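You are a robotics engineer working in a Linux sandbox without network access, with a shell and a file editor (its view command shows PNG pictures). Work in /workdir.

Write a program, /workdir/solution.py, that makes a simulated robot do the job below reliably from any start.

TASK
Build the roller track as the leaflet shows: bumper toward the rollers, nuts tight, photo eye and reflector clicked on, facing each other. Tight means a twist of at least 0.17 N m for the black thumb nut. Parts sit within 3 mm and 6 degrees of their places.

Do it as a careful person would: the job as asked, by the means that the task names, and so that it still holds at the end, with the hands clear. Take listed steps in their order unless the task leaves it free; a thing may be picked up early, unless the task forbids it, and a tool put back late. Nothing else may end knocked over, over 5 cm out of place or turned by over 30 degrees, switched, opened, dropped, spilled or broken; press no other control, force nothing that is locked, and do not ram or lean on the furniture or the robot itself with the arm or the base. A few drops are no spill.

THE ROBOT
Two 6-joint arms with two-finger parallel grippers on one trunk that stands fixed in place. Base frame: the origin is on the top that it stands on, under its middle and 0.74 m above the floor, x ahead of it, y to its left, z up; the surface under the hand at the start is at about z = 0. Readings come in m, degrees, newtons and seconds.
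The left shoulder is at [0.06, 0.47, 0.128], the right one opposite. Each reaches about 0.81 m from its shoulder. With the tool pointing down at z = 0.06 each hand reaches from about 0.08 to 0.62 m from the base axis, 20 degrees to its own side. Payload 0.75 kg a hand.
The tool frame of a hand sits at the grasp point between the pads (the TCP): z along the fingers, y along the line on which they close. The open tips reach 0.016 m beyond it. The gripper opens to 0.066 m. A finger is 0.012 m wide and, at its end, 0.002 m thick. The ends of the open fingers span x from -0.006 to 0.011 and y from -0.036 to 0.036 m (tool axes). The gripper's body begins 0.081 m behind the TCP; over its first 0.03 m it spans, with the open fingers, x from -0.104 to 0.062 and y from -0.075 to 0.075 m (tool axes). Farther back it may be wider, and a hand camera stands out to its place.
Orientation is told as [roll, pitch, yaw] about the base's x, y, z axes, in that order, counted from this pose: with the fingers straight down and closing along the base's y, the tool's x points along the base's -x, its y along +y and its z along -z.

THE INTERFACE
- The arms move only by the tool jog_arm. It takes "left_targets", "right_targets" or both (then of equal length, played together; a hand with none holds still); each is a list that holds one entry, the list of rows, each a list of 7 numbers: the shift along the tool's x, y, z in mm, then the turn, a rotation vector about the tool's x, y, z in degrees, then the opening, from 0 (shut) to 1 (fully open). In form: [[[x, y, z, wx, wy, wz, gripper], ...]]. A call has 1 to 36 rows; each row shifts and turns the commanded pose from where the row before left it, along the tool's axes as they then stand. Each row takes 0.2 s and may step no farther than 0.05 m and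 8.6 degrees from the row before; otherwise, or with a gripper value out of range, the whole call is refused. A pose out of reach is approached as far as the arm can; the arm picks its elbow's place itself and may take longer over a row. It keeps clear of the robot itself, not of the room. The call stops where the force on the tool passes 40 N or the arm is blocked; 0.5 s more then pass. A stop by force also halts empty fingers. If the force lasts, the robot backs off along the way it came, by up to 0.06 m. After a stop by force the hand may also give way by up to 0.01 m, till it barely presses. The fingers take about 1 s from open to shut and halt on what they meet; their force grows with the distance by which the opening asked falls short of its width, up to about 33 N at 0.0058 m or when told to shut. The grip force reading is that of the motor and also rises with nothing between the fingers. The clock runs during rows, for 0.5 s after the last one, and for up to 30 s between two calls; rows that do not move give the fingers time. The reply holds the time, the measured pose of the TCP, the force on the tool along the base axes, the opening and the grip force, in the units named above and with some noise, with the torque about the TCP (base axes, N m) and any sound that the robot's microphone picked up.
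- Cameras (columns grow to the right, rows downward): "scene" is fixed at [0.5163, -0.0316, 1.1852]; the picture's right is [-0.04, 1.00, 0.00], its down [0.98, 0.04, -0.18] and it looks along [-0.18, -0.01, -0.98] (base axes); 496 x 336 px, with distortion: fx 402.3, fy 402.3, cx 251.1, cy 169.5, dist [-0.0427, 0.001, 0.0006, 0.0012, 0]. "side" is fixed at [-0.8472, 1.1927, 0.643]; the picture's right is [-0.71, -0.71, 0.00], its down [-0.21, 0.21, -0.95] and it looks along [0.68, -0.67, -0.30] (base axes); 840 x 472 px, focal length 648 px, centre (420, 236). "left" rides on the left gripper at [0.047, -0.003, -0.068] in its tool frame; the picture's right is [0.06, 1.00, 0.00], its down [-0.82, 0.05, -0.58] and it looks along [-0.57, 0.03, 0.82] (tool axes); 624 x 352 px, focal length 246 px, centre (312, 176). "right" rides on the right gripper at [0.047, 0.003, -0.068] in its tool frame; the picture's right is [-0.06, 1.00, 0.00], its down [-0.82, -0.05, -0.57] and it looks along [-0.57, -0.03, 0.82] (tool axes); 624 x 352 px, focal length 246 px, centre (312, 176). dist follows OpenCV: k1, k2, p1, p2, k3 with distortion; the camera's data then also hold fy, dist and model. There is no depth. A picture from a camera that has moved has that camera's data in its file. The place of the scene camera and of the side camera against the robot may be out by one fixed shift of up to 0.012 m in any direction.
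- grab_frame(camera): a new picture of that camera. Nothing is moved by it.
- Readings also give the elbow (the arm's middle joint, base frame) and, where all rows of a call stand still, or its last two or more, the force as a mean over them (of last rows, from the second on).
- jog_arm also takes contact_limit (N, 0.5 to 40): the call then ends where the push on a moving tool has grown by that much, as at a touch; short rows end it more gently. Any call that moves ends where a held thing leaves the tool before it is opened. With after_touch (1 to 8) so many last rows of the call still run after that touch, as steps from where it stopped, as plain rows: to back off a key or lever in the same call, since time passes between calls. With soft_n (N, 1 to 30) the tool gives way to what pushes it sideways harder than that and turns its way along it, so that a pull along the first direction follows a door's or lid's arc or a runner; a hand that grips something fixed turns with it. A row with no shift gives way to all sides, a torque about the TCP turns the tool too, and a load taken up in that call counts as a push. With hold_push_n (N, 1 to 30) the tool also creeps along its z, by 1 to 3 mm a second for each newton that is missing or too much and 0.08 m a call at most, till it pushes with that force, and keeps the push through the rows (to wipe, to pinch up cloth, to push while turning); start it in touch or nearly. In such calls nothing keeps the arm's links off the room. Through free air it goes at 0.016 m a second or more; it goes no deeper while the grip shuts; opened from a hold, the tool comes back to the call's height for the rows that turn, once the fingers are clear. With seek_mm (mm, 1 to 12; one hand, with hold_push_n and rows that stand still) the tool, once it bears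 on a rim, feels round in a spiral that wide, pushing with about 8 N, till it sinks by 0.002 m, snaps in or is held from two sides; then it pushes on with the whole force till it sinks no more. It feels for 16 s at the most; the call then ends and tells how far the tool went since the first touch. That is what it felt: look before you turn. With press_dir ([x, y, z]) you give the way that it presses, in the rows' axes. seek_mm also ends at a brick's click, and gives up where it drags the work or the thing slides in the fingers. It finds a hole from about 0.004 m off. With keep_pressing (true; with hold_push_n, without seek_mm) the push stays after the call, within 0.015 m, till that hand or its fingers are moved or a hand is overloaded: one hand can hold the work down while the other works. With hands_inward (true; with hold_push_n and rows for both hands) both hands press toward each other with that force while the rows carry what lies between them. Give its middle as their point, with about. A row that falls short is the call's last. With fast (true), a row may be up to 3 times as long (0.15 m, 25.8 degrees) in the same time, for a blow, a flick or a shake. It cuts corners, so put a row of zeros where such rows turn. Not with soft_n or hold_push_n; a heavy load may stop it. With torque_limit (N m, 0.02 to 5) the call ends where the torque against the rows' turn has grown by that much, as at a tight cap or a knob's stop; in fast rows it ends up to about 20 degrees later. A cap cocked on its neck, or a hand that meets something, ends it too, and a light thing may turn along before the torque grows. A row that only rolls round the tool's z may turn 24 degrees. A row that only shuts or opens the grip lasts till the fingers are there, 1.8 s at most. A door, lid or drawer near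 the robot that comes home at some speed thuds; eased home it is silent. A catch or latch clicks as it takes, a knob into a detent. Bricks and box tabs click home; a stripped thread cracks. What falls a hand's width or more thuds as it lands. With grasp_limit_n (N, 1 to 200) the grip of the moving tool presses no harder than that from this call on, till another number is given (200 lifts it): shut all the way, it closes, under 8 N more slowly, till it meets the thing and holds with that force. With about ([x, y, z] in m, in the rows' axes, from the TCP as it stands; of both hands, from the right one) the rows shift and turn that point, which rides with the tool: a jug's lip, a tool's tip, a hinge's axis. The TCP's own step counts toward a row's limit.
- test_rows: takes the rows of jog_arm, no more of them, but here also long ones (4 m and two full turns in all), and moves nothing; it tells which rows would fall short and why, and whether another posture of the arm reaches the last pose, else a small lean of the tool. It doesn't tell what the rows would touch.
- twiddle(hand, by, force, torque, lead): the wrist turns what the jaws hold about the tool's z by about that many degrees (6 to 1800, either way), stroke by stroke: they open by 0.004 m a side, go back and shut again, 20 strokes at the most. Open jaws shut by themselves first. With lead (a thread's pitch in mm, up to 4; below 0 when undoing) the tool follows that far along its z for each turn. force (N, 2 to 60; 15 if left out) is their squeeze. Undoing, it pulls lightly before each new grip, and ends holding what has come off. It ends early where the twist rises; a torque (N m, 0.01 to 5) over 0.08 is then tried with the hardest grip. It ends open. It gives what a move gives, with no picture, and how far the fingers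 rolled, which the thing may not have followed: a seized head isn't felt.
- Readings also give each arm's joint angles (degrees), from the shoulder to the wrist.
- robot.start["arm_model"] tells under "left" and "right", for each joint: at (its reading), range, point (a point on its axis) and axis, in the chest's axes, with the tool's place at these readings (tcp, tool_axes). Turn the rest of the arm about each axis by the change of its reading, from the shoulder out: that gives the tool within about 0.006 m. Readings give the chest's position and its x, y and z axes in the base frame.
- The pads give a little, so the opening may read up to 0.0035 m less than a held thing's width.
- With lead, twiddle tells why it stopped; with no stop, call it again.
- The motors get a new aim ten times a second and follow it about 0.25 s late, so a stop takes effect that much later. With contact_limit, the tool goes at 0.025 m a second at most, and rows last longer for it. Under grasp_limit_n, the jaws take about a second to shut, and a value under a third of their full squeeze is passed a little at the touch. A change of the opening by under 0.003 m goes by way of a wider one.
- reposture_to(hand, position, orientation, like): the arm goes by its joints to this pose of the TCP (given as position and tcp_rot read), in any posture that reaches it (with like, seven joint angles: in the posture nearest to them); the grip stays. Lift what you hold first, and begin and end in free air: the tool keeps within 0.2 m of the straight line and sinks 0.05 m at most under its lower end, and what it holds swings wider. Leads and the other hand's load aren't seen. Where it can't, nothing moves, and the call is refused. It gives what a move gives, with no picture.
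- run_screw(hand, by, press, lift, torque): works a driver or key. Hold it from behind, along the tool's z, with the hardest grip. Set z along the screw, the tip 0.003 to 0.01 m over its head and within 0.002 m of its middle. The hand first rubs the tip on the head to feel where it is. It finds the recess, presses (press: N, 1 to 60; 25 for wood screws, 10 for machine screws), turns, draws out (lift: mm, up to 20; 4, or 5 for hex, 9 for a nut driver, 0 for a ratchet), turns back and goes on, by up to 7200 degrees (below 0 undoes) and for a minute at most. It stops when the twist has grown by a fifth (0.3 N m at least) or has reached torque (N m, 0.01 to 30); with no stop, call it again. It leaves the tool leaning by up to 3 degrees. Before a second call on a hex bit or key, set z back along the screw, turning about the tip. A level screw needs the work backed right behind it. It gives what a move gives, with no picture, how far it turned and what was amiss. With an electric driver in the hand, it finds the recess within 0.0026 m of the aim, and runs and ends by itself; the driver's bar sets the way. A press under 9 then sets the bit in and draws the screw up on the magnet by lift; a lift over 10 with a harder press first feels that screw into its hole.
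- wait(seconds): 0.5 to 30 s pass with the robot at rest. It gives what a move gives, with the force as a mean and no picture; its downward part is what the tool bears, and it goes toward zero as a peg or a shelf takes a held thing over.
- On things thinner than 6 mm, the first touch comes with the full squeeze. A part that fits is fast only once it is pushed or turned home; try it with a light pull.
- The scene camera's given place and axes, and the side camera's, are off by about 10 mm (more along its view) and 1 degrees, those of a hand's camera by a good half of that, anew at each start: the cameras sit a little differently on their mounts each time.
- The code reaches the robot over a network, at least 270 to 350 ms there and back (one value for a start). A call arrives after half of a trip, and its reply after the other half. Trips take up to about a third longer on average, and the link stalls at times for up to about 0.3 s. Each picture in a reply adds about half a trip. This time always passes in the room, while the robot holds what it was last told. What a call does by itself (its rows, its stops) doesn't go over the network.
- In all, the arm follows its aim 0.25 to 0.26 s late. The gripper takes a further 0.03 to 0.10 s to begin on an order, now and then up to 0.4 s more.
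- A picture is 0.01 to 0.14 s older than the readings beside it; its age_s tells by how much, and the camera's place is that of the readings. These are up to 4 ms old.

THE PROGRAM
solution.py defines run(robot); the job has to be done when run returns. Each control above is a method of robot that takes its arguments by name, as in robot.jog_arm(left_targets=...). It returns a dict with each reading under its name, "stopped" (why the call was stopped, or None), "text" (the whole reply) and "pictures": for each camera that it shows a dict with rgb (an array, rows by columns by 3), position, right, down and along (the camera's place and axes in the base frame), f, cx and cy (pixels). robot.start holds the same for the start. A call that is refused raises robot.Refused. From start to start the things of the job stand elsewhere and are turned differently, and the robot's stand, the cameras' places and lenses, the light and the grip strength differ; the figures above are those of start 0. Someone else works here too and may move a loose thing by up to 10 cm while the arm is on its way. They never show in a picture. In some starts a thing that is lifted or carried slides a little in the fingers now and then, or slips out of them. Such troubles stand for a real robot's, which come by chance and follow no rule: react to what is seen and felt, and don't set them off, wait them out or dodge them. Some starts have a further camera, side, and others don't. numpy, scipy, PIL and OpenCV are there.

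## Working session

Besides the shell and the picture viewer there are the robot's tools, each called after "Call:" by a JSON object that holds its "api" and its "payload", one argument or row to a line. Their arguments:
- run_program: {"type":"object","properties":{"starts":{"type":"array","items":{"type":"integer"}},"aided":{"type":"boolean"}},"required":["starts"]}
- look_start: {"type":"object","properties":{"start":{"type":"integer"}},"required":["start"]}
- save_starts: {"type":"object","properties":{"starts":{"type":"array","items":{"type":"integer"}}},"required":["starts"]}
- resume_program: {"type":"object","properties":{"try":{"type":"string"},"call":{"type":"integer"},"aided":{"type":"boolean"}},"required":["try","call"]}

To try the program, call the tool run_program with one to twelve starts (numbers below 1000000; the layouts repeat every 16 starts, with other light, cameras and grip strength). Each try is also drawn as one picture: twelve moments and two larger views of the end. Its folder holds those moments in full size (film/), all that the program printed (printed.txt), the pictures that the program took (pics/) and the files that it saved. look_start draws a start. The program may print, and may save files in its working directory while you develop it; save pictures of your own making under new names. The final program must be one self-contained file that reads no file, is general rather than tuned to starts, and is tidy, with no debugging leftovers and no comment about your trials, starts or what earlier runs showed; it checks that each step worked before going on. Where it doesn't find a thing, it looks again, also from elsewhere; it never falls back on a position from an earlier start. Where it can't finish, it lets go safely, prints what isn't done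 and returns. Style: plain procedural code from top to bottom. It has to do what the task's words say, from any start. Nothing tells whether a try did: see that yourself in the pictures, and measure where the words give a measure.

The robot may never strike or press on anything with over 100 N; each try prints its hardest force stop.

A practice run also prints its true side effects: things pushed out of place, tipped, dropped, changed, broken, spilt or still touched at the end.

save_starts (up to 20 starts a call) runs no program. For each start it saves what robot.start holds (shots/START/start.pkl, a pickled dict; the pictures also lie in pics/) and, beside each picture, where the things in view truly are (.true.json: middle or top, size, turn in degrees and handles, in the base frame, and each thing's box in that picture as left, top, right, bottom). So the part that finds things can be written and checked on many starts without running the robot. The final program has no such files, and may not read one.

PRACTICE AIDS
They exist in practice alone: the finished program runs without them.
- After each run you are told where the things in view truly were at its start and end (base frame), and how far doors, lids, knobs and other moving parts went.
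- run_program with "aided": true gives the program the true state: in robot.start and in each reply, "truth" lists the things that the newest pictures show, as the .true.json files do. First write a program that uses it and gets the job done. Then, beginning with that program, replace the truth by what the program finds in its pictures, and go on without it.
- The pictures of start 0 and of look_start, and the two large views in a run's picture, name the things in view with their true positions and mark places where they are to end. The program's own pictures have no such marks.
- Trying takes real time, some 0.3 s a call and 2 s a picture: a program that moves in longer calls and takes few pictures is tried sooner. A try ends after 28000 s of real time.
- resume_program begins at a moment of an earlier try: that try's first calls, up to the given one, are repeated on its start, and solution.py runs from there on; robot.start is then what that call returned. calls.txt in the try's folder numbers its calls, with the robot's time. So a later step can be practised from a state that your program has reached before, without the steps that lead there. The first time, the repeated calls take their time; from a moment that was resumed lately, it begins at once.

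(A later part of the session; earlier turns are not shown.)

```bash
cd /workdir && cat src/e_plan.py src/f_move.py
```

```text
# ---------------------------------------------------------------- the parts, and how to hold them

def grips(points, closings, approach, turns, depth, width, fee=0.0, end=0):
    """Tool poses in a part's frame, each with the width held and a cost. The fingertips reach depth beyond the point.

    It costs more if one of the part's ends, at x = +-end, is out of the camera's view.
    """
    out = []
    for point in points:
        for closing in closings:
            for turn in turns:
                along = carry(spin(closing, turn), approach(closing))
                T = frame(np.cross(closing, along), along, point) @ pose((-3.2, 0, depth - 16))
                blind = carry(inv(T), np.outer((-end, end), X))[:, 0].max() > 40
                out.append((T, width, fee + 0.6 * (min(abs(turn), 90) / 45) ** 2 + (point[0] / 60) ** 2 + 1.5 * (end > 0 and blind)))
    return out


def kind(shape, count, handles, twins, rims, span, faint, margin):
    """Twins are the turns that leave a part as it was. It has to clear rims, at x = +-span, at these heights above its place.

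    A picture shows the part if more than the share faint of its outline is found. An unlikely pose has to do better by the margin.
    """
    points = cloud(shape)
    poses, widths, fees = (np.array(column) for column in zip(*handles))
    return dict(shape=shape, count=count, cloud=points, middle=(points.min(0) + points.max(0)) / 2, size=np.ptp(points, axis=0), twins=np.array(twins),
                grips=poses, widths=widths, fees=fees, rims=rims, keys=np.outer((-span, span), X), small=span == 0, faint=faint, margin=margin)


def bar_grips(height, depth, thickness):
    stations, leans = (0, -35, 35, -70, 70), np.arange(-45, 46, 7.5)
    return (grips([(x, 0, height) for x in stations], (Y, -Y), lambda closing: -Z, leans, depth, 14)
            + grips([(x, 0, thickness - height) for x in stations], (Y, -Y), lambda closing: Z, leans, depth, 14)
            + grips([(x, 0, thickness / 2) for x in stations], (Z, -Z), lambda closing: Y, leans, 2.5, thickness)
            + grips([(x, 0, thickness / 2) for x in stations], (Z, -Z), lambda closing: -Y, leans, 2.5, thickness))


def head_grips(across, along):
    leans = range(-180, 180, 10)
    return (grips([(0, 0, 21)], (Y, -Y), lambda closing: -Z, leans, 4, across)
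            + grips([(0, 0, 21)], (X, -X), lambda closing: -Z, leans, 4, along, 0.5))


ROUND = range(0, 360, 15)
HALF_TURN = [np.eye(4), spin(Z, 180)]
ROLLER_GRIPS = grips([(x, 0, 0) for x in (0, -20, 20, -28, 28)], [carry(spin(X, a), Y) for a in ROUND],
                     lambda closing: np.cross(X, closing), range(-45, 46, 15), 4.5, 20, end=55)
STOP_GRIPS = (grips([(x, 3, 41) for x in (0, -18, 18, -32, 32)], (Y, -Y), lambda closing: -Z, np.arange(-45, 46, 7.5), 6, 12)
              + grips([(x, 0, 26) for x in (0, -25, 25, -50, 50)], (Z, -Z), lambda closing: -Y, range(-30, 31, 15), 1.5, 52)
              + grips([(x, 0, 26) for x in (0, -25, 25, -50, 50)], (Z, -Z), lambda closing: Y, range(-30, 31, 15), 1.5, 52))
ROLLER_TWINS = [flip @ spin(X, a) for flip in HALF_TURN for a in ROUND]
KINDS = {
    'strip': kind(STRIP, 2, bar_grips(11, 6, 20), HALF_TURN, [48], 105, 0.45, 0.04),
    'steel roller': kind(ROLLER, 6, ROLLER_GRIPS, ROLLER_TWINS, [17, 11], 65, 0.3, 0.06),
    'orange roller': kind(ROLLER, 2, ROLLER_GRIPS, ROLLER_TWINS, [17, 11], 65, 0.3, 0.06),
    'end stop': kind(STOP, 1, STOP_GRIPS, [np.eye(4)], [33], 68, 0.33, 0.12),
    'rail': kind(RAIL, 2, bar_grips(8, 4.5, 12), HALF_TURN, [28], 105, 0.36, 0.04),
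    'nut': kind(NUT, 4, grips([(0, 0, 8.5)], [carry(spin(Z, a), Y) for a in ROUND], lambda closing: -Z, range(-180, 180, 10), 4.5, 23.2),
                [spin(Z, a) for a in ROUND], [16], 0, 0.3, 0.12),
    'photo eye': kind(EYE, 1, head_grips(25.4, 24), [np.eye(4)], [9], 0, 0.33, 0.08),
    'reflector': kind(REFLECTOR, 1, head_grips(29.2, 17), [np.eye(4)], [9], 0, 0.3, 0.08)}
CLICKING = ('photo eye', 'reflector')
BED_CLOUD = cloud(BED)


def where(thing):
    """The pose of a thing, which is kept in the frame of what bears it: a hand, the bed or the table."""
    base = tool(thing['on']) if thing['on'] in HANDS else world['bed'] if thing['on'] == 'bed' else np.eye(4)
    return base @ thing['pose']


def hand_over(thing, bearer):
    T = where(thing)
    thing.update(on=bearer, pose=np.eye(4))
    thing['pose'] = inv(where(thing)) @ T


def solids_of(thing):
    return moved(dict(KINDS[thing['kind']]['shape'], edges=[], tubes=[]), where(thing))['solids']


def middle(thing):
    return carry(where(thing), KINDS[thing['kind']]['middle'])


def fixtures():
    """Points on what stands tall: the leaflet, the wall behind it, the camera's pole and the feet of the arms."""
    rod = moved(cylinder(0, 0, 24, 0, 450), pose(90 * Z, -15 * Y))
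    feet = [cylinder(x, y, radius, 0, top) for x, y, _ in SHOULDER.values() for radius, top in ((105, 15), (65, 130))]
    wall = moved(join(LEAFLET, block((172, 173), (-750, 750), (0, 480)), block((20, 170), (-150, 150), (0, 20))), world['leaflet'])
    return np.vstack([cloud(join(rod, cylinder(0, 0, 50, 0, 50), cylinder(0, 0, 38, 50, 105), *feet), 8), cloud(wall, 12)])


def obstacles(but=None):
    things = [carry(where(t), KINDS[t['kind']]['cloud']) for t in world['things'] if t is not but and t['on'] not in HANDS]
    return np.vstack([world['fixtures'], carry(world['bed'], BED_CLOUD), *world['pegs'], *things])


@functools.cache
def gripper(width, opening):
    """The solids of a hand whose fingers move between the width and the opening."""
    swept = zip(fingers(width)['solids'], fingers(opening)['solids'])
    return join(BODY, *(solid(np.vstack([a[0], b[0]])) for a, b in swept))['solids']


def clearance(T, solids, points, floor=0.0):
    """How far the solids, at T, stay from the points and from the floor, up to 20 mm."""
    least, local = 20.0, carry(inv(T), points)
    for corners, planes in solids:
        near = local[(local[:, 2] > corners[:, 2].min() - 20) & (local[:, 2] < corners[:, 2].max() + 20)]
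        near = near[((near > corners.min(0) - 20) & (near < corners.max(0) + 20)).all(1)]
        least = min(least, 2 * (carry(T, corners)[:, 2].min() - floor), (near @ planes[:, :3].T + planes[:, 3]).max(1).min(initial=20))
    return least


def crowding(T, width, points, floor):
    """The cost of standing at T with the fingers around something this wide, and the best opening for it."""
    points = points[norm(points - carry(T, -70 * Z)) < 210]
    best = (-np.inf, width)
    for gap in (8, 5, 3.5, 2):
        if gap > best[0]:
            best = max(best, (min(gap, clearance(T, gripper(width, width + 2 * gap), points, floor)), width + 2 * gap))
    return (np.inf if best[0] < -3 else (max(0, 6 - best[0]) / 3) ** 2), best[1]


def effort(hand, T, rise):
    """The cost of working at T and this far above it, for one pose or many. It counts a steep view as best."""
    slant = np.degrees(np.arccos(-T[..., 2, :3] @ MOUNT[hand][:3, 2]))
    lean = np.degrees(np.arccos(np.clip(-T[..., 2, 2], -1, 1)))
    cost = np.maximum(strain(hand, T), strain(hand, shifted(T, rise * Z))) * 2 + (np.maximum(0, slant - 50) / 15) ** 2
    return np.where(lean > 56, np.inf, cost + 0.3 * (lean / 45) ** 2)


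def plan_place(hand, thing, grip, width, goal, points, bound=np.inf):
    """The best of the twin poses at a goal for a thing in this grip: its cost, the thing's pose and the opening."""
    twins = goal @ KINDS[thing['kind']]['twins']
    costs, best = effort(hand, twins @ grip, KINDS[thing['kind']]['rims'][0] + 10), (bound, None, None)
    for k in np.argsort(costs)[:12]:
        if costs[k] < best[0]:
            cost, opening = crowding(twins[k] @ grip, width, points, 0)
            best = min(best, (costs[k] + cost, twins[k], opening), key=lambda way: way[0])
    return best


def likeness(poses, T):
    """How like a grip that failed each of these is."""
    near = np.exp(-(norm(poses[:, :3, 3] - T[:3, 3]) / 30) ** 2)
    return near * (poses[:, :3, 1] @ T[:3, 1]) ** 8 * (1 + (poses[:, :3, 0] @ T[:3, 0]).clip(0, 1) ** 8)


def takings(thing, hand):
    """The cost of each grip on a thing as it lies, without regard to what is around it. A held thing has only the one."""
    its = KINDS[thing['kind']]
    if thing['on'] in HANDS:
        return np.where((np.arange(len(its['fees'])) == thing['k']) & (hand == thing['on']), 0, np.inf)
    poses = where(thing) @ its['grips']
    return its['fees'] + effort(hand, poses, 45) + sum(3 * likeness(poses, T) for T in world['bad_grips'])


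def puttings(thing, hand, goal):
    its = KINDS[thing['kind']]
    return effort(hand, (goal @ its['twins'])[:, None] @ its['grips'], its['rims'][0] + 10).min(0)


def hold(thing, hand, k, points):
    """One grip on a thing, with what it costs to get the fingers there."""
    its, T = KINDS[thing['kind']], where(thing)
    cost, opening = crowding(T @ its['grips'][k], its['widths'][k], points, carry(T, its['cloud'])[:, 2].min())
    cost += max(0, 8 - clearance(T @ its['grips'][k] @ pose(-35 * Z), BODY['solids'], world['fixtures'])) / 2
    return dict(cost=cost, thing=thing, hand=hand, k=k, grip=its['grips'][k], width=its['widths'][k], opening=opening)


def plan_move(thing, goal, bound=25.0):
    """The best hand and grip for taking a thing straight to a goal, or None."""
    points, ways, best = obstacles(thing), [], None
    for hand in HANDS:
        taking = takings(thing, hand)
        ways += [(cost, taking[k], hand, k) for k, cost in enumerate(taking + puttings(thing, hand, goal))]
    for least, taking, hand, k in sorted(ways)[:150]:
        if least < bound - 0.05:
            way = hold(thing, hand, k, points)
            if least + way['cost'] < bound:
                putting, end, _ = plan_place(hand, thing, way['grip'], way['width'], goal, points, bound - taking - way['cost'])
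                if end is not None:
                    bound = taking + way['cost'] + putting
                    best = dict(way, cost=bound)
    return best


@functools.cache
def gripper_cloud(width):
    return cloud(dict(solids=gripper(width, width + 20)), 7)


def plan_meeting(its, left, right):
    """The cost, and a part's pose in the air, for holding it in these two grips at once."""
    a, b = its['grips'][[left, right]]
    room = clearance(inv(a) @ b, gripper(its['widths'][right], its['widths'][right] + 20), gripper_cloud(its['widths'][left]), -np.inf)
    between = frame(carry(a, -100 * Z) - carry(b, -100 * Z), -a[:3, 2] - b[:3, 2], (a[:3, 3] + b[:3, 3]) / 2)
    spots = np.array([pose((290, 0, 170), yaw * Z) for yaw in (90, 60, 120, 30, 150)]) @ inv(between)
    costs = 2 * strain('left', spots @ a) + 2 * strain('right', spots @ b) + 0.1 * np.arange(5)
    return (np.inf if room < 10 else costs.min() + (20 - room) / 5), spots[costs.argmin()]


def plan_handover(thing, goal, bound=25.0):
    """The best way to a goal with a change of hands in the air, or None."""
    its, points, best = KINDS[thing['kind']], obstacles(thing), None
    tips, bodies = its['grips'][:, :3, 3], (its['grips'] @ [0, 0, -100, 1])[:, :3]
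    apart = (norm(tips[:, None] - tips) > 30) & (norm(bodies[:, None] - bodies) > 135) & (its['grips'][:, :3, 2] @ its['grips'][:, :3, 2].T > -0.5)
    for giver, taker in (HANDS, HANDS[::-1]):
        taking, putting = takings(thing, giver), its['fees'] + puttings(thing, taker, goal)
        first = functools.cache(lambda k: hold(thing, giver, k, points))
        last = functools.cache(lambda k: plan_place(taker, thing, its['grips'][k], its['widths'][k], goal, points)[0] + its['fees'][k])
        least = np.where(apart, taking[:, None] + putting, np.inf)
        for a, b in zip(*np.unravel_index(np.argsort(least, None)[:2000], least.shape)):
            if least[a, b] < bound and taking[a] + first(a)['cost'] + last(b) < bound:
                cost, spot = plan_meeting(its, *((a, b) if giver == 'left' else (b, a)))
                cost += taking[a] + first(a)['cost'] + last(b)
                if cost < bound:
                    bound, best = cost, dict(first(a), cost=cost, meeting=spot, then=dict(hold(thing, taker, b, points), opening=its['widths'][b] + 20))
    return best


def free_spots(thing, rests):
    """Poses on the bare table, with room around them, in which a thing rests in one of these ways."""
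    its, points = KINDS[thing['kind']], obstacles(thing)
    room = 2 * cv2.distanceTransform((world['bare'] & ~covered(points[points[:, 2] < 150])).astype(np.uint8), cv2.DIST_L2, 3)
    grid = np.dstack([*np.mgrid[100:500:30, -420:421:30], np.zeros((14, 29))]).reshape(-1, 3)
    grid = grid[np.argsort(np.maximum(*(norm(grid - SHOULDER[hand]) for hand in HANDS)))]
    spots = []
    for rest in (spin(Z, a) @ face for a in range(0, 360, 30) for face in rests):
        T = rest @ pose(-its['middle'])
        T = shifted(T, -carry(T, its['cloud'])[:, 2].min() * Z)
        rooms = room[cells(grid[:, None] + carry(T, its['cloud'][::7]))].min(1)
        spots += [shifted(T, point) for point in grid[rooms > 25][:12]]
    return spots


def plan_relay(thing, goal, bound=25.0):
    """The best way to a goal for a thing that is put down on the way and taken anew, or None."""
    its, ranked, best = KINDS[thing['kind']], [], None
    taking = np.array([takings(thing, hand) for hand in HANDS])
    putting = np.array([its['fees'] + puttings(thing, hand, goal) for hand in HANDS])
    for spot in free_spots(thing, FACES + [spin(Y, -90)] * its['small']):
        there = np.array([effort(hand, spot @ its['grips'], 45) for hand in HANDS])
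        fee = 1 + 3 * (spot[2, 2] < 0.9)
        ranked.append((fee + (taking + there).min() + (there + putting).min(), fee, spot))
    for least, fee, spot in sorted(ranked, key=lambda way: way[0])[:25]:
        first = least < bound - 0.3 and plan_move(thing, spot, bound - fee)
        last = first and plan_move(dict(thing, on='table', pose=spot), goal, bound - fee - first['cost'])
        if last:
            bound = fee + first['cost'] + last['cost']
            best = dict(first, cost=bound, spot=spot)
    return best


def plan(things, goal):
    """The best way of getting one of the things to a goal: straight, from hand to hand, or by way of the table. Else None."""
    best = dict(cost=25.0)
    for planner, fee in ((plan_move, 0), (plan_handover, 2), (plan_relay, 3)):
        for thing in things:
            if best['cost'] > 2 * fee and not (planner is plan_handover and KINDS[thing['kind']]['small']):
                way = planner(thing, goal, best['cost'] - fee)
                best = dict(way, cost=way['cost'] + fee) if way else best
    return best if 'thing' in best else None


def places():
    """What the leaflet puts where, step by step, in the bed's frame."""
    return [[('strip', pose((0, y, 18.1))) for y in (-65, 65)],
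            [('orange roller' if k > 5 else 'steel roller', pose((35 * (k - 3.5), 0, 30.1), 90 * Z)) for k in range(8)],
            [('end stop', pose((161.9, 0, 9.4), 90 * Z))],
            [('rail', pose((0, y, 38.1))) for y in (-65, 65)],
            [('nut', pose((x, y, 50.1))) for x in (-105, 105) for y in (-65, 65)],
            [('photo eye', pose((42, -97, 36.7), 90 * Z)), ('reflector', pose((42, 97, 36.7), -90 * Z))]]


# ---------------------------------------------------------------- getting about and looking

def route(hand, a, b, bow):
    """Poses from a to b. The tool turns as the joints would turn it, and its way is bowed aside by the given vector."""
    first, last = joints_for(hand, a), joints_for(hand, b)
    nearest = min(250, *(norm((T[:3, 3] - SHOULDER[hand])[:2]) for T in (a, b)))
    path = []
    for share in np.linspace(0, 1, int(max(norm(b[:3, 3] - a[:3, 3]) / 33, np.abs(last - first).max() / 6.3)) + 2)[1:-1]:
        T = links(hand, first + share * (last - first))[-1]
        T[:3, 3] = a[:3, 3] + share * (b[:3, 3] - a[:3, 3]) + np.sin(np.pi * share) ** 0.7 * np.array(bow)
        out = (T[:3, 3] - SHOULDER[hand]) * [1, 1, 0]
        path.append(within_reach(hand, shifted(T, unit(out) * max(0, nearest - norm(out)))))
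    return [a] + path + [b]


def travel(hand, goal, grip=None, height=130):
    """Goes up, across and down to a pose, around whatever stands tall."""
    a, b = (within_reach(hand, shifted(T, max(0, height - T[2, 3]) * Z)) for T in (tool(hand), goal))
    solids, load = gripper(0, 66), held(hand)
    if load:
        points = KINDS[load['kind']]['cloud']
        solids = solids + moved(block(*zip(points.min(0), points.max(0))), load['pose'])['solids']
    best = (-np.inf, None)
    for bow in ((0, 0, 0), (0, 0, 50), (-50, 0, 30), (50, 0, 30), (-110, 0, 70), (110, 0, 70), (-50, 0, 170)):
        path = route(hand, a, b, bow)
        rooms = [clearance(T, solids, world['fixtures'], 70) for T in path]
        best = max(best, (min(rooms) - norm(bow) / 100, path), key=lambda way: way[0])
        if min(rooms) >= min(rooms[0], rooms[-1]) - 2:
            break
    return follow(hand, best[1] + [goal], grip)


def park(hand):
    """Takes a hand out of the way of the other one and of the scene camera."""
    T = pose((250, SHOULDER[hand][1], 270), 180 * Y)
    if norm(tool(hand)[:3, 3] - T[:3, 3]) > 30:
        travel(hand, T)


def other(hand):
    return HANDS[hand == 'left']


def part_of_frame(thing):
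    return thing['on'] == 'bed' and thing['kind'] in ('strip', 'rail')


def built():
    """The bed with the strips and rails that it already bears."""
    return join(BED, *(moved(KINDS[t['kind']]['shape'], t['pose']) for t in world['things'] if part_of_frame(t)))


def blocking(pic, things, bed=True):
    """The solids that may hide something in a picture."""
    shapes = [(KINDS[t['kind']]['shape'], where(t)) for t in things] + [(BED, world['bed'])] * bed
    if 'hand' in pic:
        hand = other(pic['hand'])
        shapes.append((join(BODY, fingers(arms[hand]['opening'])), tool(hand)))
    return [item for shape, T in shapes for item in moved(dict(shape, edges=[], tubes=[]), T)['solids']]


def match(thing, pic, T, spread, finder=hunt):
    """Matches a thing to a picture, near the pose T."""
    if thing['kind'] == 'steel roller' and thing['on'] not in HANDS:
        T, spread = on_shine(pic, T, spread)
    return finder(pic, KINDS[thing['kind']]['shape'], T, spread, blocking(pic, [t for t in world['things'] if t is not thing]))


def adopt(thing, fit):
    """Keeps a matched pose, if enough of the thing shows there."""
    seen = fit['match'] > KINDS[thing['kind']]['faint']
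    if seen:
        thing['pose'] = thing['pose'] @ inv(where(thing)) @ fit['pose']
    return seen


def observe(thing, pic, mm, degrees):
    return adopt(thing, match(thing, pic, where(thing), loose(where(thing), KINDS[thing['kind']]['middle'], np.array(mm), np.array(degrees))))


def at_rest(name, T):
    """The pose, set level on the table or the tray if a part lies nearly so, else None."""
    its = KINDS[name]
    twin = max(T @ its['twins'], key=lambda twin: np.abs(twin[2, :3]).max())
    up = np.where(np.abs(twin[2, :3]) * its['size'] > 3.5, twin[2, :3], 0)
    T = turned(T, np.degrees(np.cross(twin[:3, :3] @ unit(up), Z)), carry(T, its['middle']))
    low = carry(T, its['cloud'])[:, 2].min()
    floor = min((0, TRAY), key=lambda floor: abs(low - floor))
    return shifted(T, (floor - low) * Z) if np.count_nonzero(up) == 1 and abs(low - floor) < 4.5 else None


def observe_lying(thing, pic, mm=4):
    """Matches a loose thing. A long one may have been pushed along itself, and most likely it rests level."""
    its, T = KINDS[thing['kind']], where(thing)
    spin_doubt, tilt_doubt = 4 if its['small'] else 2, 30 / its['size'].max()
    best = match(thing, pic, T, loose(T, its['middle'], mm, spin_doubt))
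    if not its['small'] and mm > 3:
        fits = [match(thing, pic, T @ pose(side * x * X), np.diag([7, mm, 2, 1, 1, 1]), track) for x in np.arange(17.5, 0.4 * its['size'][0], 17.5) for side in (-1, 1)]
        pushed = max(fits, key=lambda fit: fit['match'] * (fit['count'] > 0.7 * best['count']))
        if pushed['match'] > best['match'] + its['margin'] / 2:
            best, T = pushed, pushed['pose']
    rests = [rest for rest in (at_rest(thing['kind'], T), at_rest(thing['kind'], best['pose'])) if rest is not None]
    fits = [match(thing, pic, T, loose(T, its['middle'], np.array([mm, mm, 0.8]), np.array([tilt_doubt, tilt_doubt, spin_doubt]))) for T in rests]
    return adopt(thing, max(fits + [best], key=lambda fit: fit['match'] - its['margin'] * (fit is best)))


def observe_held(thing, pic):
    """Matches a thing in the fingers, near where they took it. The other hand's view, or a clearly better match, moves that anchor."""
    own, anchor = pic['hand'] == thing['on'], thing['anchor']
    spreads = ((0.7, 0.3, 0.7), (0.6, 0.7, 0.4)) if own else ((2, 0.6, 2), (0.8, 2, 0.6)), ((6, 0.6, 5), (1.5, 7, 1))
    near, far = (match(thing, pic, tool(thing['on']) @ anchor, loose(anchor, carry(inv(anchor), 10 * Z), np.array(mm), np.array(degrees))) for mm, degrees in spreads)
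    slid = far['match'] > near['match'] + KINDS[thing['kind']]['margin']
    seen = adopt(thing, far if slid else near)
    if seen and (slid or not own):
        thing['anchor'] = thing['pose']
    return seen
```

```bash
cd /workdir && cat src/g_find.py
```

```text
# ---------------------------------------------------------------- finding things

CELLS = np.dstack([*np.mgrid[-100:760:2, -650:650:2], np.full((430, 650), 18)]).astype(np.float32)
ANY = (-9, 9)
COLOURS = dict(table=((-0.4, -0.1), (0.11, 0.35), (-0.6, 0.5)), white=((-0.15, 0.2), (-0.2, 0.12), (0.15, 9)), steel=((-0.2, 0.2), (-0.2, 0.15), (-0.4, 9)),
               teal=((-9, -0.12), (-9, 0.1), (-0.5, 9)), orange=((0.35, 9), (-9, -0.3), ANY), yellow=((-0.1, 0.4), (-9, -0.35), ANY),
               red=((0.3, 9), (-0.3, 9), ANY), blue=(ANY, (0.33, 9), ANY), black=((-0.2, 0.2), (-0.2, 0.16), (-9, -0.05)))
FACES = [spin(X, a) for a in (0, 90, 180, 270)]
BOXES = [spin(Z, a) @ face for a in range(0, 360, 30) for face in FACES + [spin(Y, 90), spin(Y, -90)]]
# Of each part: its colours, the least score that counts as a find, and then what it may look like from above:
# colour (None for dark), length, width, ways to rest.
LOOKS = {
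    'rail': (['teal'], 0.3, ('teal', 285, 14, FACES[:2])),
    'strip': (['steel'], 0.3, ('white', 285, 16, FACES)),
    'end stop': (['yellow', 'black'], 0.22, ('yellow', 136, 14, HALF_TURN), ('yellow', 136, 50, [a @ b for a in HALF_TURN for b in FACES[1::2]])),
    'orange roller': (['orange'], 0.18, ('orange', 110, 20, FACES[:1])),
    'steel roller': (['steel'], 0.12, ('white', 112, 14, FACES[:1])),
    'photo eye': (['blue', 'red'], 0.22, ('blue', 24, 24, BOXES)),
    'nut': (['black'], 0.28, (None, 6, 6, FACES[::2]), (None, 22, 22, FACES[::2] + [spin(Z, a) @ spin(X, b) for a in range(0, 360, 30) for b in (45, 90)])),
    'reflector': (['black', 'red'], 0.22, ('red', 20, 20, BOXES), (None, 26, 26, BOXES))}


def on_plane(pic, pixels, height):
    """Where the rays through these pixels meet a level plane."""
    rays = np.c_[(pixels - pic['centre']) / pic['f'], np.ones(len(pixels))] @ pic['pose'][:3, :3].T
    eye = pic['pose'][:3, 3]
    return eye + rays * (height - eye[2]) / np.minimum(rays[:, 2:], -0.05)


def patches(pic, value, levels, height):
    """The patches in which a value passes each level, as seen on a level plane: pose (x along the patch), length and width."""
    for level in levels:
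        for contour in cv2.findContours((value > level).astype(np.uint8), cv2.RETR_LIST, cv2.CHAIN_APPROX_SIMPLE)[0]:
            if cv2.contourArea(contour, True) < -4:
                (x, y), (a, b), turn = cv2.minAreaRect(on_plane(pic, contour[:, 0], height)[:, :2].astype(np.float32))
                if -80 < x < 720 and abs(y) < 680:
                    yield pose((x, y, height), (turn + 90 * (b > a)) * Z), max(a, b), min(a, b)


def level(T):
    return pose(T[:3, 3] * [1, 1, 0], heading(T[:3, 0]) * Z)


def on_table(pic, T):
    """A pose from a far camera, slid along the line of sight until it stands on the table."""
    sight = T[:3, 3] - pic['pose'][:3, 3]
    return level(shifted(T, -sight * T[2, 3] / sight[2]))


def spot_bed(pic):
    """Poses of the bed that suit a picture, best first. Its two long sides are bright."""
    bright = cv2.GaussianBlur(pic['rgb'][..., 1].astype(np.float32), (0, 0), 0.7)
    lines = np.array([[(x, y, 18) for x in range(-135, 136, 10)] for y in (-65, 65, -40, 40, -88, 88)])
    guesses = []
    for T, length, width in patches(pic, bright, np.percentile(bright, 99.7) * np.array([0.55, 0.7, 0.85]), 18):
        if 100 < length < 380 and width < 60:
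            for x in np.arange(-10, 11) * 10:
                for y in (-65, 65):
                    guess = T @ pose((x, y, -18))
                    shades = sample(bright, project(pic, carry(inv(pic['pose']) @ guess, lines))).mean(1)
                    guesses.append((shades[:2].min() + shades[:2].mean() - 2 * shades[2:].max(), guess))
    chosen = []
    for _, guess in sorted(guesses, key=lambda pair: -pair[0]):
        if len(chosen) < 3 and all(norm(guess[:3, 3] - T[:3, 3]) > 35 for T in chosen):
            chosen.append(guess)
    fits = [hunt(pic, built(), T @ flip, np.diag([12, 5, 10, 1, 1, 2])) for T in chosen for flip in HALF_TURN]
    return sorted(fits, key=lambda fit: -fit['match'])


def spot_leaflet(pic):
    fits = [hunt(pic, LEAFLET, pose((x, y, 0)), np.diag([20, 30, 5, 1, 1, 2])) for x in (440, 480, 520, 560, 600) for y in (-45, 45)]
    return max(fits, key=lambda fit: fit['match'])


def viewpoint(hand, target, distance, aside, slant, points):
    """A pose for seeing a place from about this many degrees aside of the shoulder, clear of the points, or None."""
    sight = carry(MOUNT[hand], distance * unit([0, -0.1, 1]))
    facing = heading(target - SHOULDER[hand]) + aside
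    turns, pitches = np.mgrid[-160:161:20, -40:36:15].reshape(2, -1)
    poses = np.array([pose(target, (facing + turn) * Z) @ pose(turn=(180 + pitch) * Y) @ pose(-sight) for turn, pitch in zip(turns, pitches)])
    costs = strain(hand, poses) + ((pitches - 35 + slant) / 30) ** 2 + (turns / 70) ** 2
    return next((poses[k] for k in np.argsort(costs) if costs[k] < 9 and clearance(poses[k], gripper(0, 66), points) >= 20), None)


def look_at(hand, target, distance, aside=0, slant=7):
    """A picture of a place, or None if there is no room to take it."""
    view = viewpoint(hand, target, distance, aside, slant, obstacles())
    if view is None:
        return None
    park(other(hand))
    travel(hand, view, None if held(hand) else 66)
    return look(hand)


def scene():
    return prepare(world['robot'].grab_frame(camera='scene')['pictures']['scene'])


def find_bed(hand):
    """Finds the bed in the scene picture, and then exactly in a hand's picture. Gives how far the two differ."""
    for each in HANDS:
        park(each)
    far = scene()
    for rough in (on_table(far, fit['pose'])[:3, 3] for fit in spot_bed(far)[:3]):
        for aside in (0, 60, -60):
            pic = look_at(hand, rough, 270, aside)
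            for fit in spot_bed(pic)[:1] if pic else ():
                world['bed'] = level(fit['pose'])
                world['doubt'][30:, 30:] += np.diag([15, 15, 4]) ** 2
                if fit['match'] > 0.35 and sight_bed(pic)['match'] > 0.35:
                    return world['bed'][:3, 3] - rough
    raise Setback('the bed is not to be seen')


def calibrate():
    """Learns the cameras' mounts, the places of the leaflet and the bed, and how the arms' readings err."""
    pictures = world['robot'].start['pictures']
    far = prepare(pictures['scene'])
    world['leaflet'] = on_table(far, spot_leaflet(far)['pose'])
    world['fixtures'] = fixtures()
    for hand in HANDS:
        if find_mount(hand, prepare(pictures[hand])) < 0.7:
            park(hand)
            find_mount(hand, look(hand))
    shift = find_bed('right')
    for hand, side in (('right', -1), ('left', 1)):
        pics = (look_at(hand, world['bed'][:3, 3] + (x, 40 * side, 0), 230, aside * side) for x, aside in ((0, 10), (50, -60), (-40, 80)))
        if sum(sight_bed(pic)['match'] > 0.4 for pic in pics if pic) < 2:
            raise Setback(f'the {hand} camera does not make out the bed')
    world['leaflet'] = shifted(world['leaflet'], shift)
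    world['fixtures'] = fixtures()


def survey(aside):
    """Pictures of the whole table."""
    spots = [(290, 110), (110, 80), (50, 270), (170, 210), (230, 330), (270, 540), (400, 370), (510, 540), (570, 340), (440, 160)]
    pics = []
    for hand, side in (('left', 1), ('right', -1)):
        for x, y in spots:
            pic = look_at(hand, np.array([x, y * side, 0]), 290, aside * side)
            if pic:
                if abs(y) < 150:
                    sight_bed(pic)
                pics.append(pic)
    return pics


def tints(pic, points):
    """What shows at these points: redness, blueness and brightness, judged by the table's blue, and the way to the fingers or the rim."""
    if 'tints' not in pic:
        red, green, blue = np.log(cv2.GaussianBlur(pic['rgb'], (0, 0), 0.6).astype(np.float32) + 8).transpose(2, 0, 1)
        tint = np.dstack([red - green, blue - green, green])
        v, u = np.mgrid[:green.shape[0]:4, :green.shape[1]:4]
        rays = np.c_[(np.c_[u.ravel(), v.ravel()] - pic['centre']) / pic['f'], np.ones(u.size)]
        free = ~hidden(np.zeros(3), 300 * rays, pic['fingers'], 1.5).reshape(u.shape)
        table = tint[::4, ::4][free]
        table = table[(table[:, 1] - table[:, 0] > 0.25) & (table[:, 1] > 0.1)]
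        table = np.median(table, axis=0) - [-0.24, 0.21, 0] if len(table) > 200 else [0, 0, 4.8]
        free = cv2.distanceTransform(np.pad(free, 1).astype(np.uint8), cv2.DIST_L2, 3)[1:-1, 1:-1]
        pic['tints'] = (500 * np.dstack([tint - table, cv2.resize(4 * free - 4, green.shape[::-1]).clip(max=50)])).astype(np.int16)
    seen = carry(inv(pic['pose']), points)
    return sample(pic['tints'], project(pic, seen)) * (seen[..., 2:] > 0) / 500


def suits(colour, tint):
    """How well tints suit a colour, from 0 to 1. Each of the three has a range, with soft ends."""
    low, high = np.array(COLOURS[colour]).T
    return (np.minimum(tint[..., :3] - low, high - tint[..., :3]) / [0.15, 0.12, 0.3] + 0.5).clip(0, 1).min(-1)


def plan_view(pics):
    """The table's tints from above, each cell from the pictures that see it most steeply."""
    total, weights = 0, 1e-30
    for pic in pics:
        tint = tints(pic, CELLS)
        weight = (tint[..., 3:].clip(0, 12) / 12) ** 2 * unit(pic['pose'][:3, 3] - CELLS)[..., 2:] ** 40
        total, weights = total + tint[..., :3] * weight, weights + weight
    return (total / weights).astype(np.float32)


def cells(points):
    index = ((points[..., :2] - CELLS[0, 0, :2]) / 2).round().astype(int).clip(0, np.array(CELLS.shape[:2]) - 1)
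    return index[..., 0], index[..., 1]


def covered(points):
    """The cells of the plan view that lie under these points, or nearly."""
    mask = np.zeros(CELLS.shape[:2], np.uint8)
    mask[cells(points)] = 1
    return cv2.dilate(mask, np.ones((5, 5))) > 0


def zones(length, width, turn, half):
    """Weights for the mean over an oblong in the plan view, and over a band along each of its ends and sides."""
    along, across = np.tensordot(spin(Z, -turn)[:2, :2], 2 * np.mgrid[-half:half + 1, -half:half + 1], 1)
    outs = np.array([along - length / 2, -along - length / 2, across - width / 2, -across - width / 2])
    side = outs.argmax(0)
    out = outs.max(0) - 6 * (length > 50) * (side < 2)
    areas = np.array([(0.5 - outs.max(0) / 2).clip(0, 1), *((out > 1.5) & (out < 4 + width / 4) & (side == k) for k in range(4))])
    return areas / areas.sum((1, 2), keepdims=True)


def peaks(value, length, width, taken):
    """The oblongs of this size in which a value of the plan view stands out from all sides: by how much, and their poses."""
    half = int(length / 4) + 8
    best, turns, found = np.zeros_like(value), np.zeros_like(value), []
    for turn in np.linspace(0, 180, int(length / width * 3.3) if length > width else 1, endpoint=False):
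        score = cv2.filter2D(value, -1, np.tensordot([1, -0.1, -0.1, -0.4, -0.4], zones(length, width, turn, half), 1)) * ~taken
        best, turns = np.maximum(best, score), np.where(score > best, turn, turns)
    padded = np.pad(value, half, 'edge')
    while len(found) < 60 and best.max() > 0.08:
        i, j = np.unravel_index(best.argmax(), best.shape)
        means = (zones(length, width, turns[i, j], half) * padded[i:i + 2 * half + 1, j:j + 2 * half + 1]).sum((1, 2))
        T = pose(CELLS[i, j] * [1, 1, 0], turns[i, j] * Z)
        found.append((means[0] - (means[1:].max() + np.sort(means[1:])[-2]) / 2, T))
        corners = carry(T, np.array([(-1, -1, 0), (-1, 1, 0), (1, 1, 0), (1, -1, 0)]) * (length / 2 + 8, width / 2 + 8, 0))
        cv2.fillConvexPoly(best, ((corners - CELLS[0, 0])[:, 1::-1] / 2).round().astype(np.int32), 0)
    return sorted(found, key=lambda peak: -peak[0])


def best_views(pics, points):
    """The pictures that show these points, the clearest first."""
    sizes = [np.mean(tints(pic, points)[:, 3] > 2) / norm(points.mean(0) - pic['pose'][:3, 3]) ** 3 for pic in pics]
    return [pics[k] for k in np.argsort(sizes)[::-1] if sizes[k] > 0.2 * max(sizes)]


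@functools.cache
def painted(name):
    """Points on a part for each of its colours. The second colour is that of its last solid."""
    solids = KINDS[name]['shape']['solids']
    clouds = [cloud(dict(solids=some), 2) for some in ([solids[:-1], solids[-1:]] if len(LOOKS[name][0]) > 1 else [solids])]
    return [points[np.random.default_rng(0).choice(len(points), 150)] for points in clouds]


def colouring(name, T, pics):
    """How well the pictures bear out the colours of a part at T."""
    solids, votes = moved(dict(KINDS[name]['shape'], edges=[], tubes=[]), T)['solids'], []
    for colour, points in zip(LOOKS[name][0], painted(name)):
        points, agree = carry(T, points), []
        for pic in pics:
            tint = tints(pic, points)
            agree.extend(suits(colour, tint[(tint[:, 3] > 0) & ~hidden(pic['pose'][:3, 3], points, solids, -0.3)]))
        votes.append((np.sum(agree) + 3) / (len(agree) + 10))
    return np.mean(votes)


def on_shine(pic, T, spread):
    """Draws a steel roller's pose onto the bright line that runs down its middle, and narrows the spread to suit."""
    across = unit(np.cross(carry(inv(T), pic['pose'][:3, 3]), X))
    xs, ways = np.mgrid[-46:47:4, -12:12.1:0.5]
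    tint = tints(pic, carry(T, xs[..., None] * X + ways[..., None] * across))
    shine = np.maximum(0, tint[..., 2] - tint[..., 2].max(1, keepdims=True) + 0.2) ** 2
    shown = (tint[..., 3].min(1) > 0) & (np.ptp(tint[..., 2], axis=1) > 0.3) & (shine[:, [0, -1]].max(1) == 0)
    if shown.sum() < 8:
        return T, spread
    halves = np.array_split(np.c_[xs[:, 0], (shine * ways).sum(1) / shine.sum(1)][shown], 2)
    xs, ways = np.array([np.median(half, axis=0) for half in halves]).T
    J = np.array([np.r_[across, np.radians(np.cross(x * X, across))] for x in xs])
    told = J.T @ np.linalg.inv([[1.7, 1.5], [1.5, 1.7]])
    doubt = np.linalg.inv(np.linalg.inv(spread @ spread.T) + told @ J)
    return T @ step(doubt @ told @ ways), np.linalg.cholesky(doubt)


def examine(name, T, spread, pics, witnesses):
    """Fits a part to one picture after another. Gives the weight of the evidence, how well edges and colours suit, and the pose."""
    matches, counts = [], []
    for pic in pics if name == 'steel roller' else ():
        T, spread = on_shine(pic, T, spread)
    for pic in pics:
        fit = track(pic, KINDS[name]['shape'], T, spread, pic['blocking'], 2)
        matches.append(fit['match'])
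        counts.append(fit['count'] + 0.1)
        if fit['match'] > 0.3:
            left = np.linalg.inv(np.linalg.inv(spread @ spread.T) + fit['told'])
            T, spread = fit['pose'], np.linalg.cholesky(left + np.diag([1, 1, 1, 0.4, 0.4, 0.4]) ** 2)
    score = np.average(matches, weights=counts) * (0.3 + 0.7 * colouring(name, T, witnesses))
    return score * np.sqrt(np.mean(counts)), score, T


def over_bed(point):
    return (np.abs(carry(inv(world['bed']), point)[:2]) < (175, 80)).all()


def recognise(name, spot, rests, pics):
    """The most likely pose of a part that rests in one of these ways at a spot, and how likely it is."""
    its, guesses = KINDS[name], []
    on_bed = over_bed(spot[:3, 3])
    floor, doubt = (25, 15) if on_bed else (4, 4)
    pics = best_views(pics, carry(spot, its['cloud'][::11] - its['middle'] + (floor + 10) * Z))[:4]
    for rest in rests if pics else ():
        T = spot @ rest @ pose(-its['middle'])
        T = shifted(T, (floor - carry(T, its['cloud'])[:, 2].min()) * Z)
        spread = loose(T, its['middle'], np.array([5, 5, doubt]), np.array([5, 5, 12] if its['small'] else [2, 2, 2]) * (1 + on_bed))
        guesses.append(examine(name, T, spread, pics[:1], pics))
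    guesses = [T for _, _, T in sorted(guesses, key=lambda guess: -guess[0])[:4]]
    fits = [examine(name, T, loose(T, its['middle'], np.array([2.5, 2.5, doubt]), 6 if its['small'] else 2), pics + pics[:1], pics) for T in guesses]
    return max(fits, key=lambda fit: fit[0], default=(0, 0, spot))[1:]


def missing(name):
    return KINDS[name]['count'] - sum(thing['kind'] == name for thing in world['things'])


def overlaps(thing, others):
    """Whether a thing's middle lies within one of the others."""
    for each in others:
        its = KINDS[each['kind']]
        if (np.abs(carry(inv(where(each)), middle(thing)) - its['middle']) < its['size'] / 2 + 3).all():
            return True
    return False


def off_limits(plan):
    """The cells of a plan view in which no part can lie: off the table, under the leaflet, at the pole and at the feet of the arms."""
    at_leaflet = carry(inv(world['leaflet']), CELLS)
    blue = cv2.erode((suits('table', plan) > 0.5).astype(np.uint8), np.ones((7, 7)))
    world['bare'] = world['bare'] | (blue > 0)
    barred = ((at_leaflet[..., 0] > -8) & (np.abs(at_leaflet[..., 1]) < 222)) | ((CELLS[..., 0] < 50) & (np.abs(CELLS[..., 1]) < 55))
    barred |= norm((np.abs(CELLS) - SHOULDER['left'])[..., :2]) < 100
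    if blue.any():
        barred |= cv2.fillConvexPoly(np.ones_like(blue), cv2.convexHull(cv2.findNonZero(blue)), 0) > 0
    return barred


def candidates(name, plan, taken, pics):
    """The things that may be parts of this kind, the likeliest first. A place at which a closer look found nothing counts less."""
    found, small = [], KINDS[name]['small']
    for colour, length, width, rests in LOOKS[name][2:]:
        value = suits(colour, plan) if colour else -plan[..., 1:].sum(-1).clip(-1.2, 0.3)
        for contrast, spot in peaks(value.astype(np.float32), length, width, taken)[:missing(name) + (3 if colour else 8)]:
            if contrast > 0.05:
                score, T = recognise(name, spot, rests, pics)
                thing = dict(kind=name, on='table', pose=T, sure=not small or (name == 'nut' and T[2, 2] > 0.97), jams=0, empties=0)
                misses = sum(kind == name and norm((middle(thing) - point)[:2]) < 10 for kind, point in world['misses'])
                found.append(dict(thing, score=score * 0.7 ** misses * (1 if small else min(1, contrast / 0.4))))
    return sorted(found, key=lambda thing: -thing['score'])


def take_stock(pics, wanted=None):
    """Adds the parts that the pictures show and that are not known yet, the long ones first. Of the wanted kind, a hint will do."""
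    if not pics:
        return
    plan = plan_view(pics)
    barred = off_limits(plan)
    on_bed = (np.abs(carry(inv(world['bed']), CELLS)[..., :2]) < (175, 85)).all(-1)
    taken = barred | covered(carry(world['bed'], BED_CLOUD[(BED_CLOUD[:, 2] > 12) | (np.abs(BED_CLOUD[:, 1]) > 76)]))
    for name in filter(missing, LOOKS):
        lying = [thing for thing in world['things'] if thing['on'] not in HANDS]
        for thing in lying:
            taken |= covered(carry(where(thing), KINDS[thing['kind']]['cloud']))
        for pic in pics:
            pic['blocking'] = [part for thing in lying for part in solids_of(thing)]
        found = candidates(name, plan, taken | (on_bed & (name not in world['strays'] | {wanted})), pics)
        log('  stock', name, *(f"{t['score']:.2f}" for t in found[:missing(name) + 2]))
        for thing in found:
            least = LOOKS[name][1] * (0.55 if name == wanted and not loose_parts(name) else 1)
            if missing(name) and thing['score'] > least and not barred[cells(middle(thing))] and not overlaps(thing, world['things']):
                world['things'].append(thing)


def nearest_hand(point):
    return min(HANDS, key=lambda hand: norm(point - SHOULDER[hand]))


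def inspect(thing):
    """Looks closely at a small part from three sides, and works out anew how it lies."""
    name, spot = thing['kind'], middle(thing)
    pics = list(filter(None, (look_at(nearest_hand(spot), spot, 160, aside, 40) for aside in (-115, 0, 115))))
    for pic in pics:
        pic['blocking'] = blocking(pic, [t for t in world['things'] if t is not thing])
    score, T = recognise(name, pose(spot * [1, 1, 0]), LOOKS[name][-1][-1], pics)
    log('INSPECT', score, unstep(inv(where(thing)) @ T), T[2, :3])
    if score < LOOKS[name][1]:
        miss(thing)
    thing.update(pose=T, sure=True)


def miss(thing):
    world['misses'].append((thing['kind'], middle(thing)))
    lose(thing, 'is not where it was')


def find_pegs(pic, spot):
    """Notes the tray's bright pegs around a spot."""
    grid = spot * [1, 1, 0] + np.dstack([*np.mgrid[-35:35:0.5, -35:35:0.5], np.full((140, 140), TRAY + 6)])
    _, _, bright, free = tints(pic, grid).astype(np.float32).transpose(2, 0, 1)
    points = grid[(cv2.morphologyEx(bright, cv2.MORPH_TOPHAT, np.ones((19, 19))) > 0.45) & (bright > 0.15) & (free > 0)][::5]
    points = points[~hidden(pic['pose'][:3, 3], points - 3 * Z, blocking(pic, world['things']), 1.5)]
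    world['pegs'] = [points, points + 3 * Z]


def loose_parts(name):
    return [thing for thing in world['things'] if thing['kind'] == name and thing['on'] == 'table']


def search_table(name):
    """Looks for parts that are not known: around where one went missing, then everywhere, and at last all over again."""
    spot, world['lost'] = world['lost'], None
    if spot is not None:
        take_stock(list(filter(None, (look_at(nearest_hand(spot), spot * [1, 1, 0], 290, aside) for aside in (0, 70, -70)))))
    for afresh in (False, True):
        if not loose_parts(name) or (missing(name) and name in world['strays'] and not afresh):
            world['things'] = [thing for thing in world['things'] if thing['on'] != 'table' or not afresh]
            pics = survey((0, 70, -70, 35)[world['surveys'] % 4])
            take_stock(pics, name if world['surveys'] else None)
            world['surveys'] += 1
```

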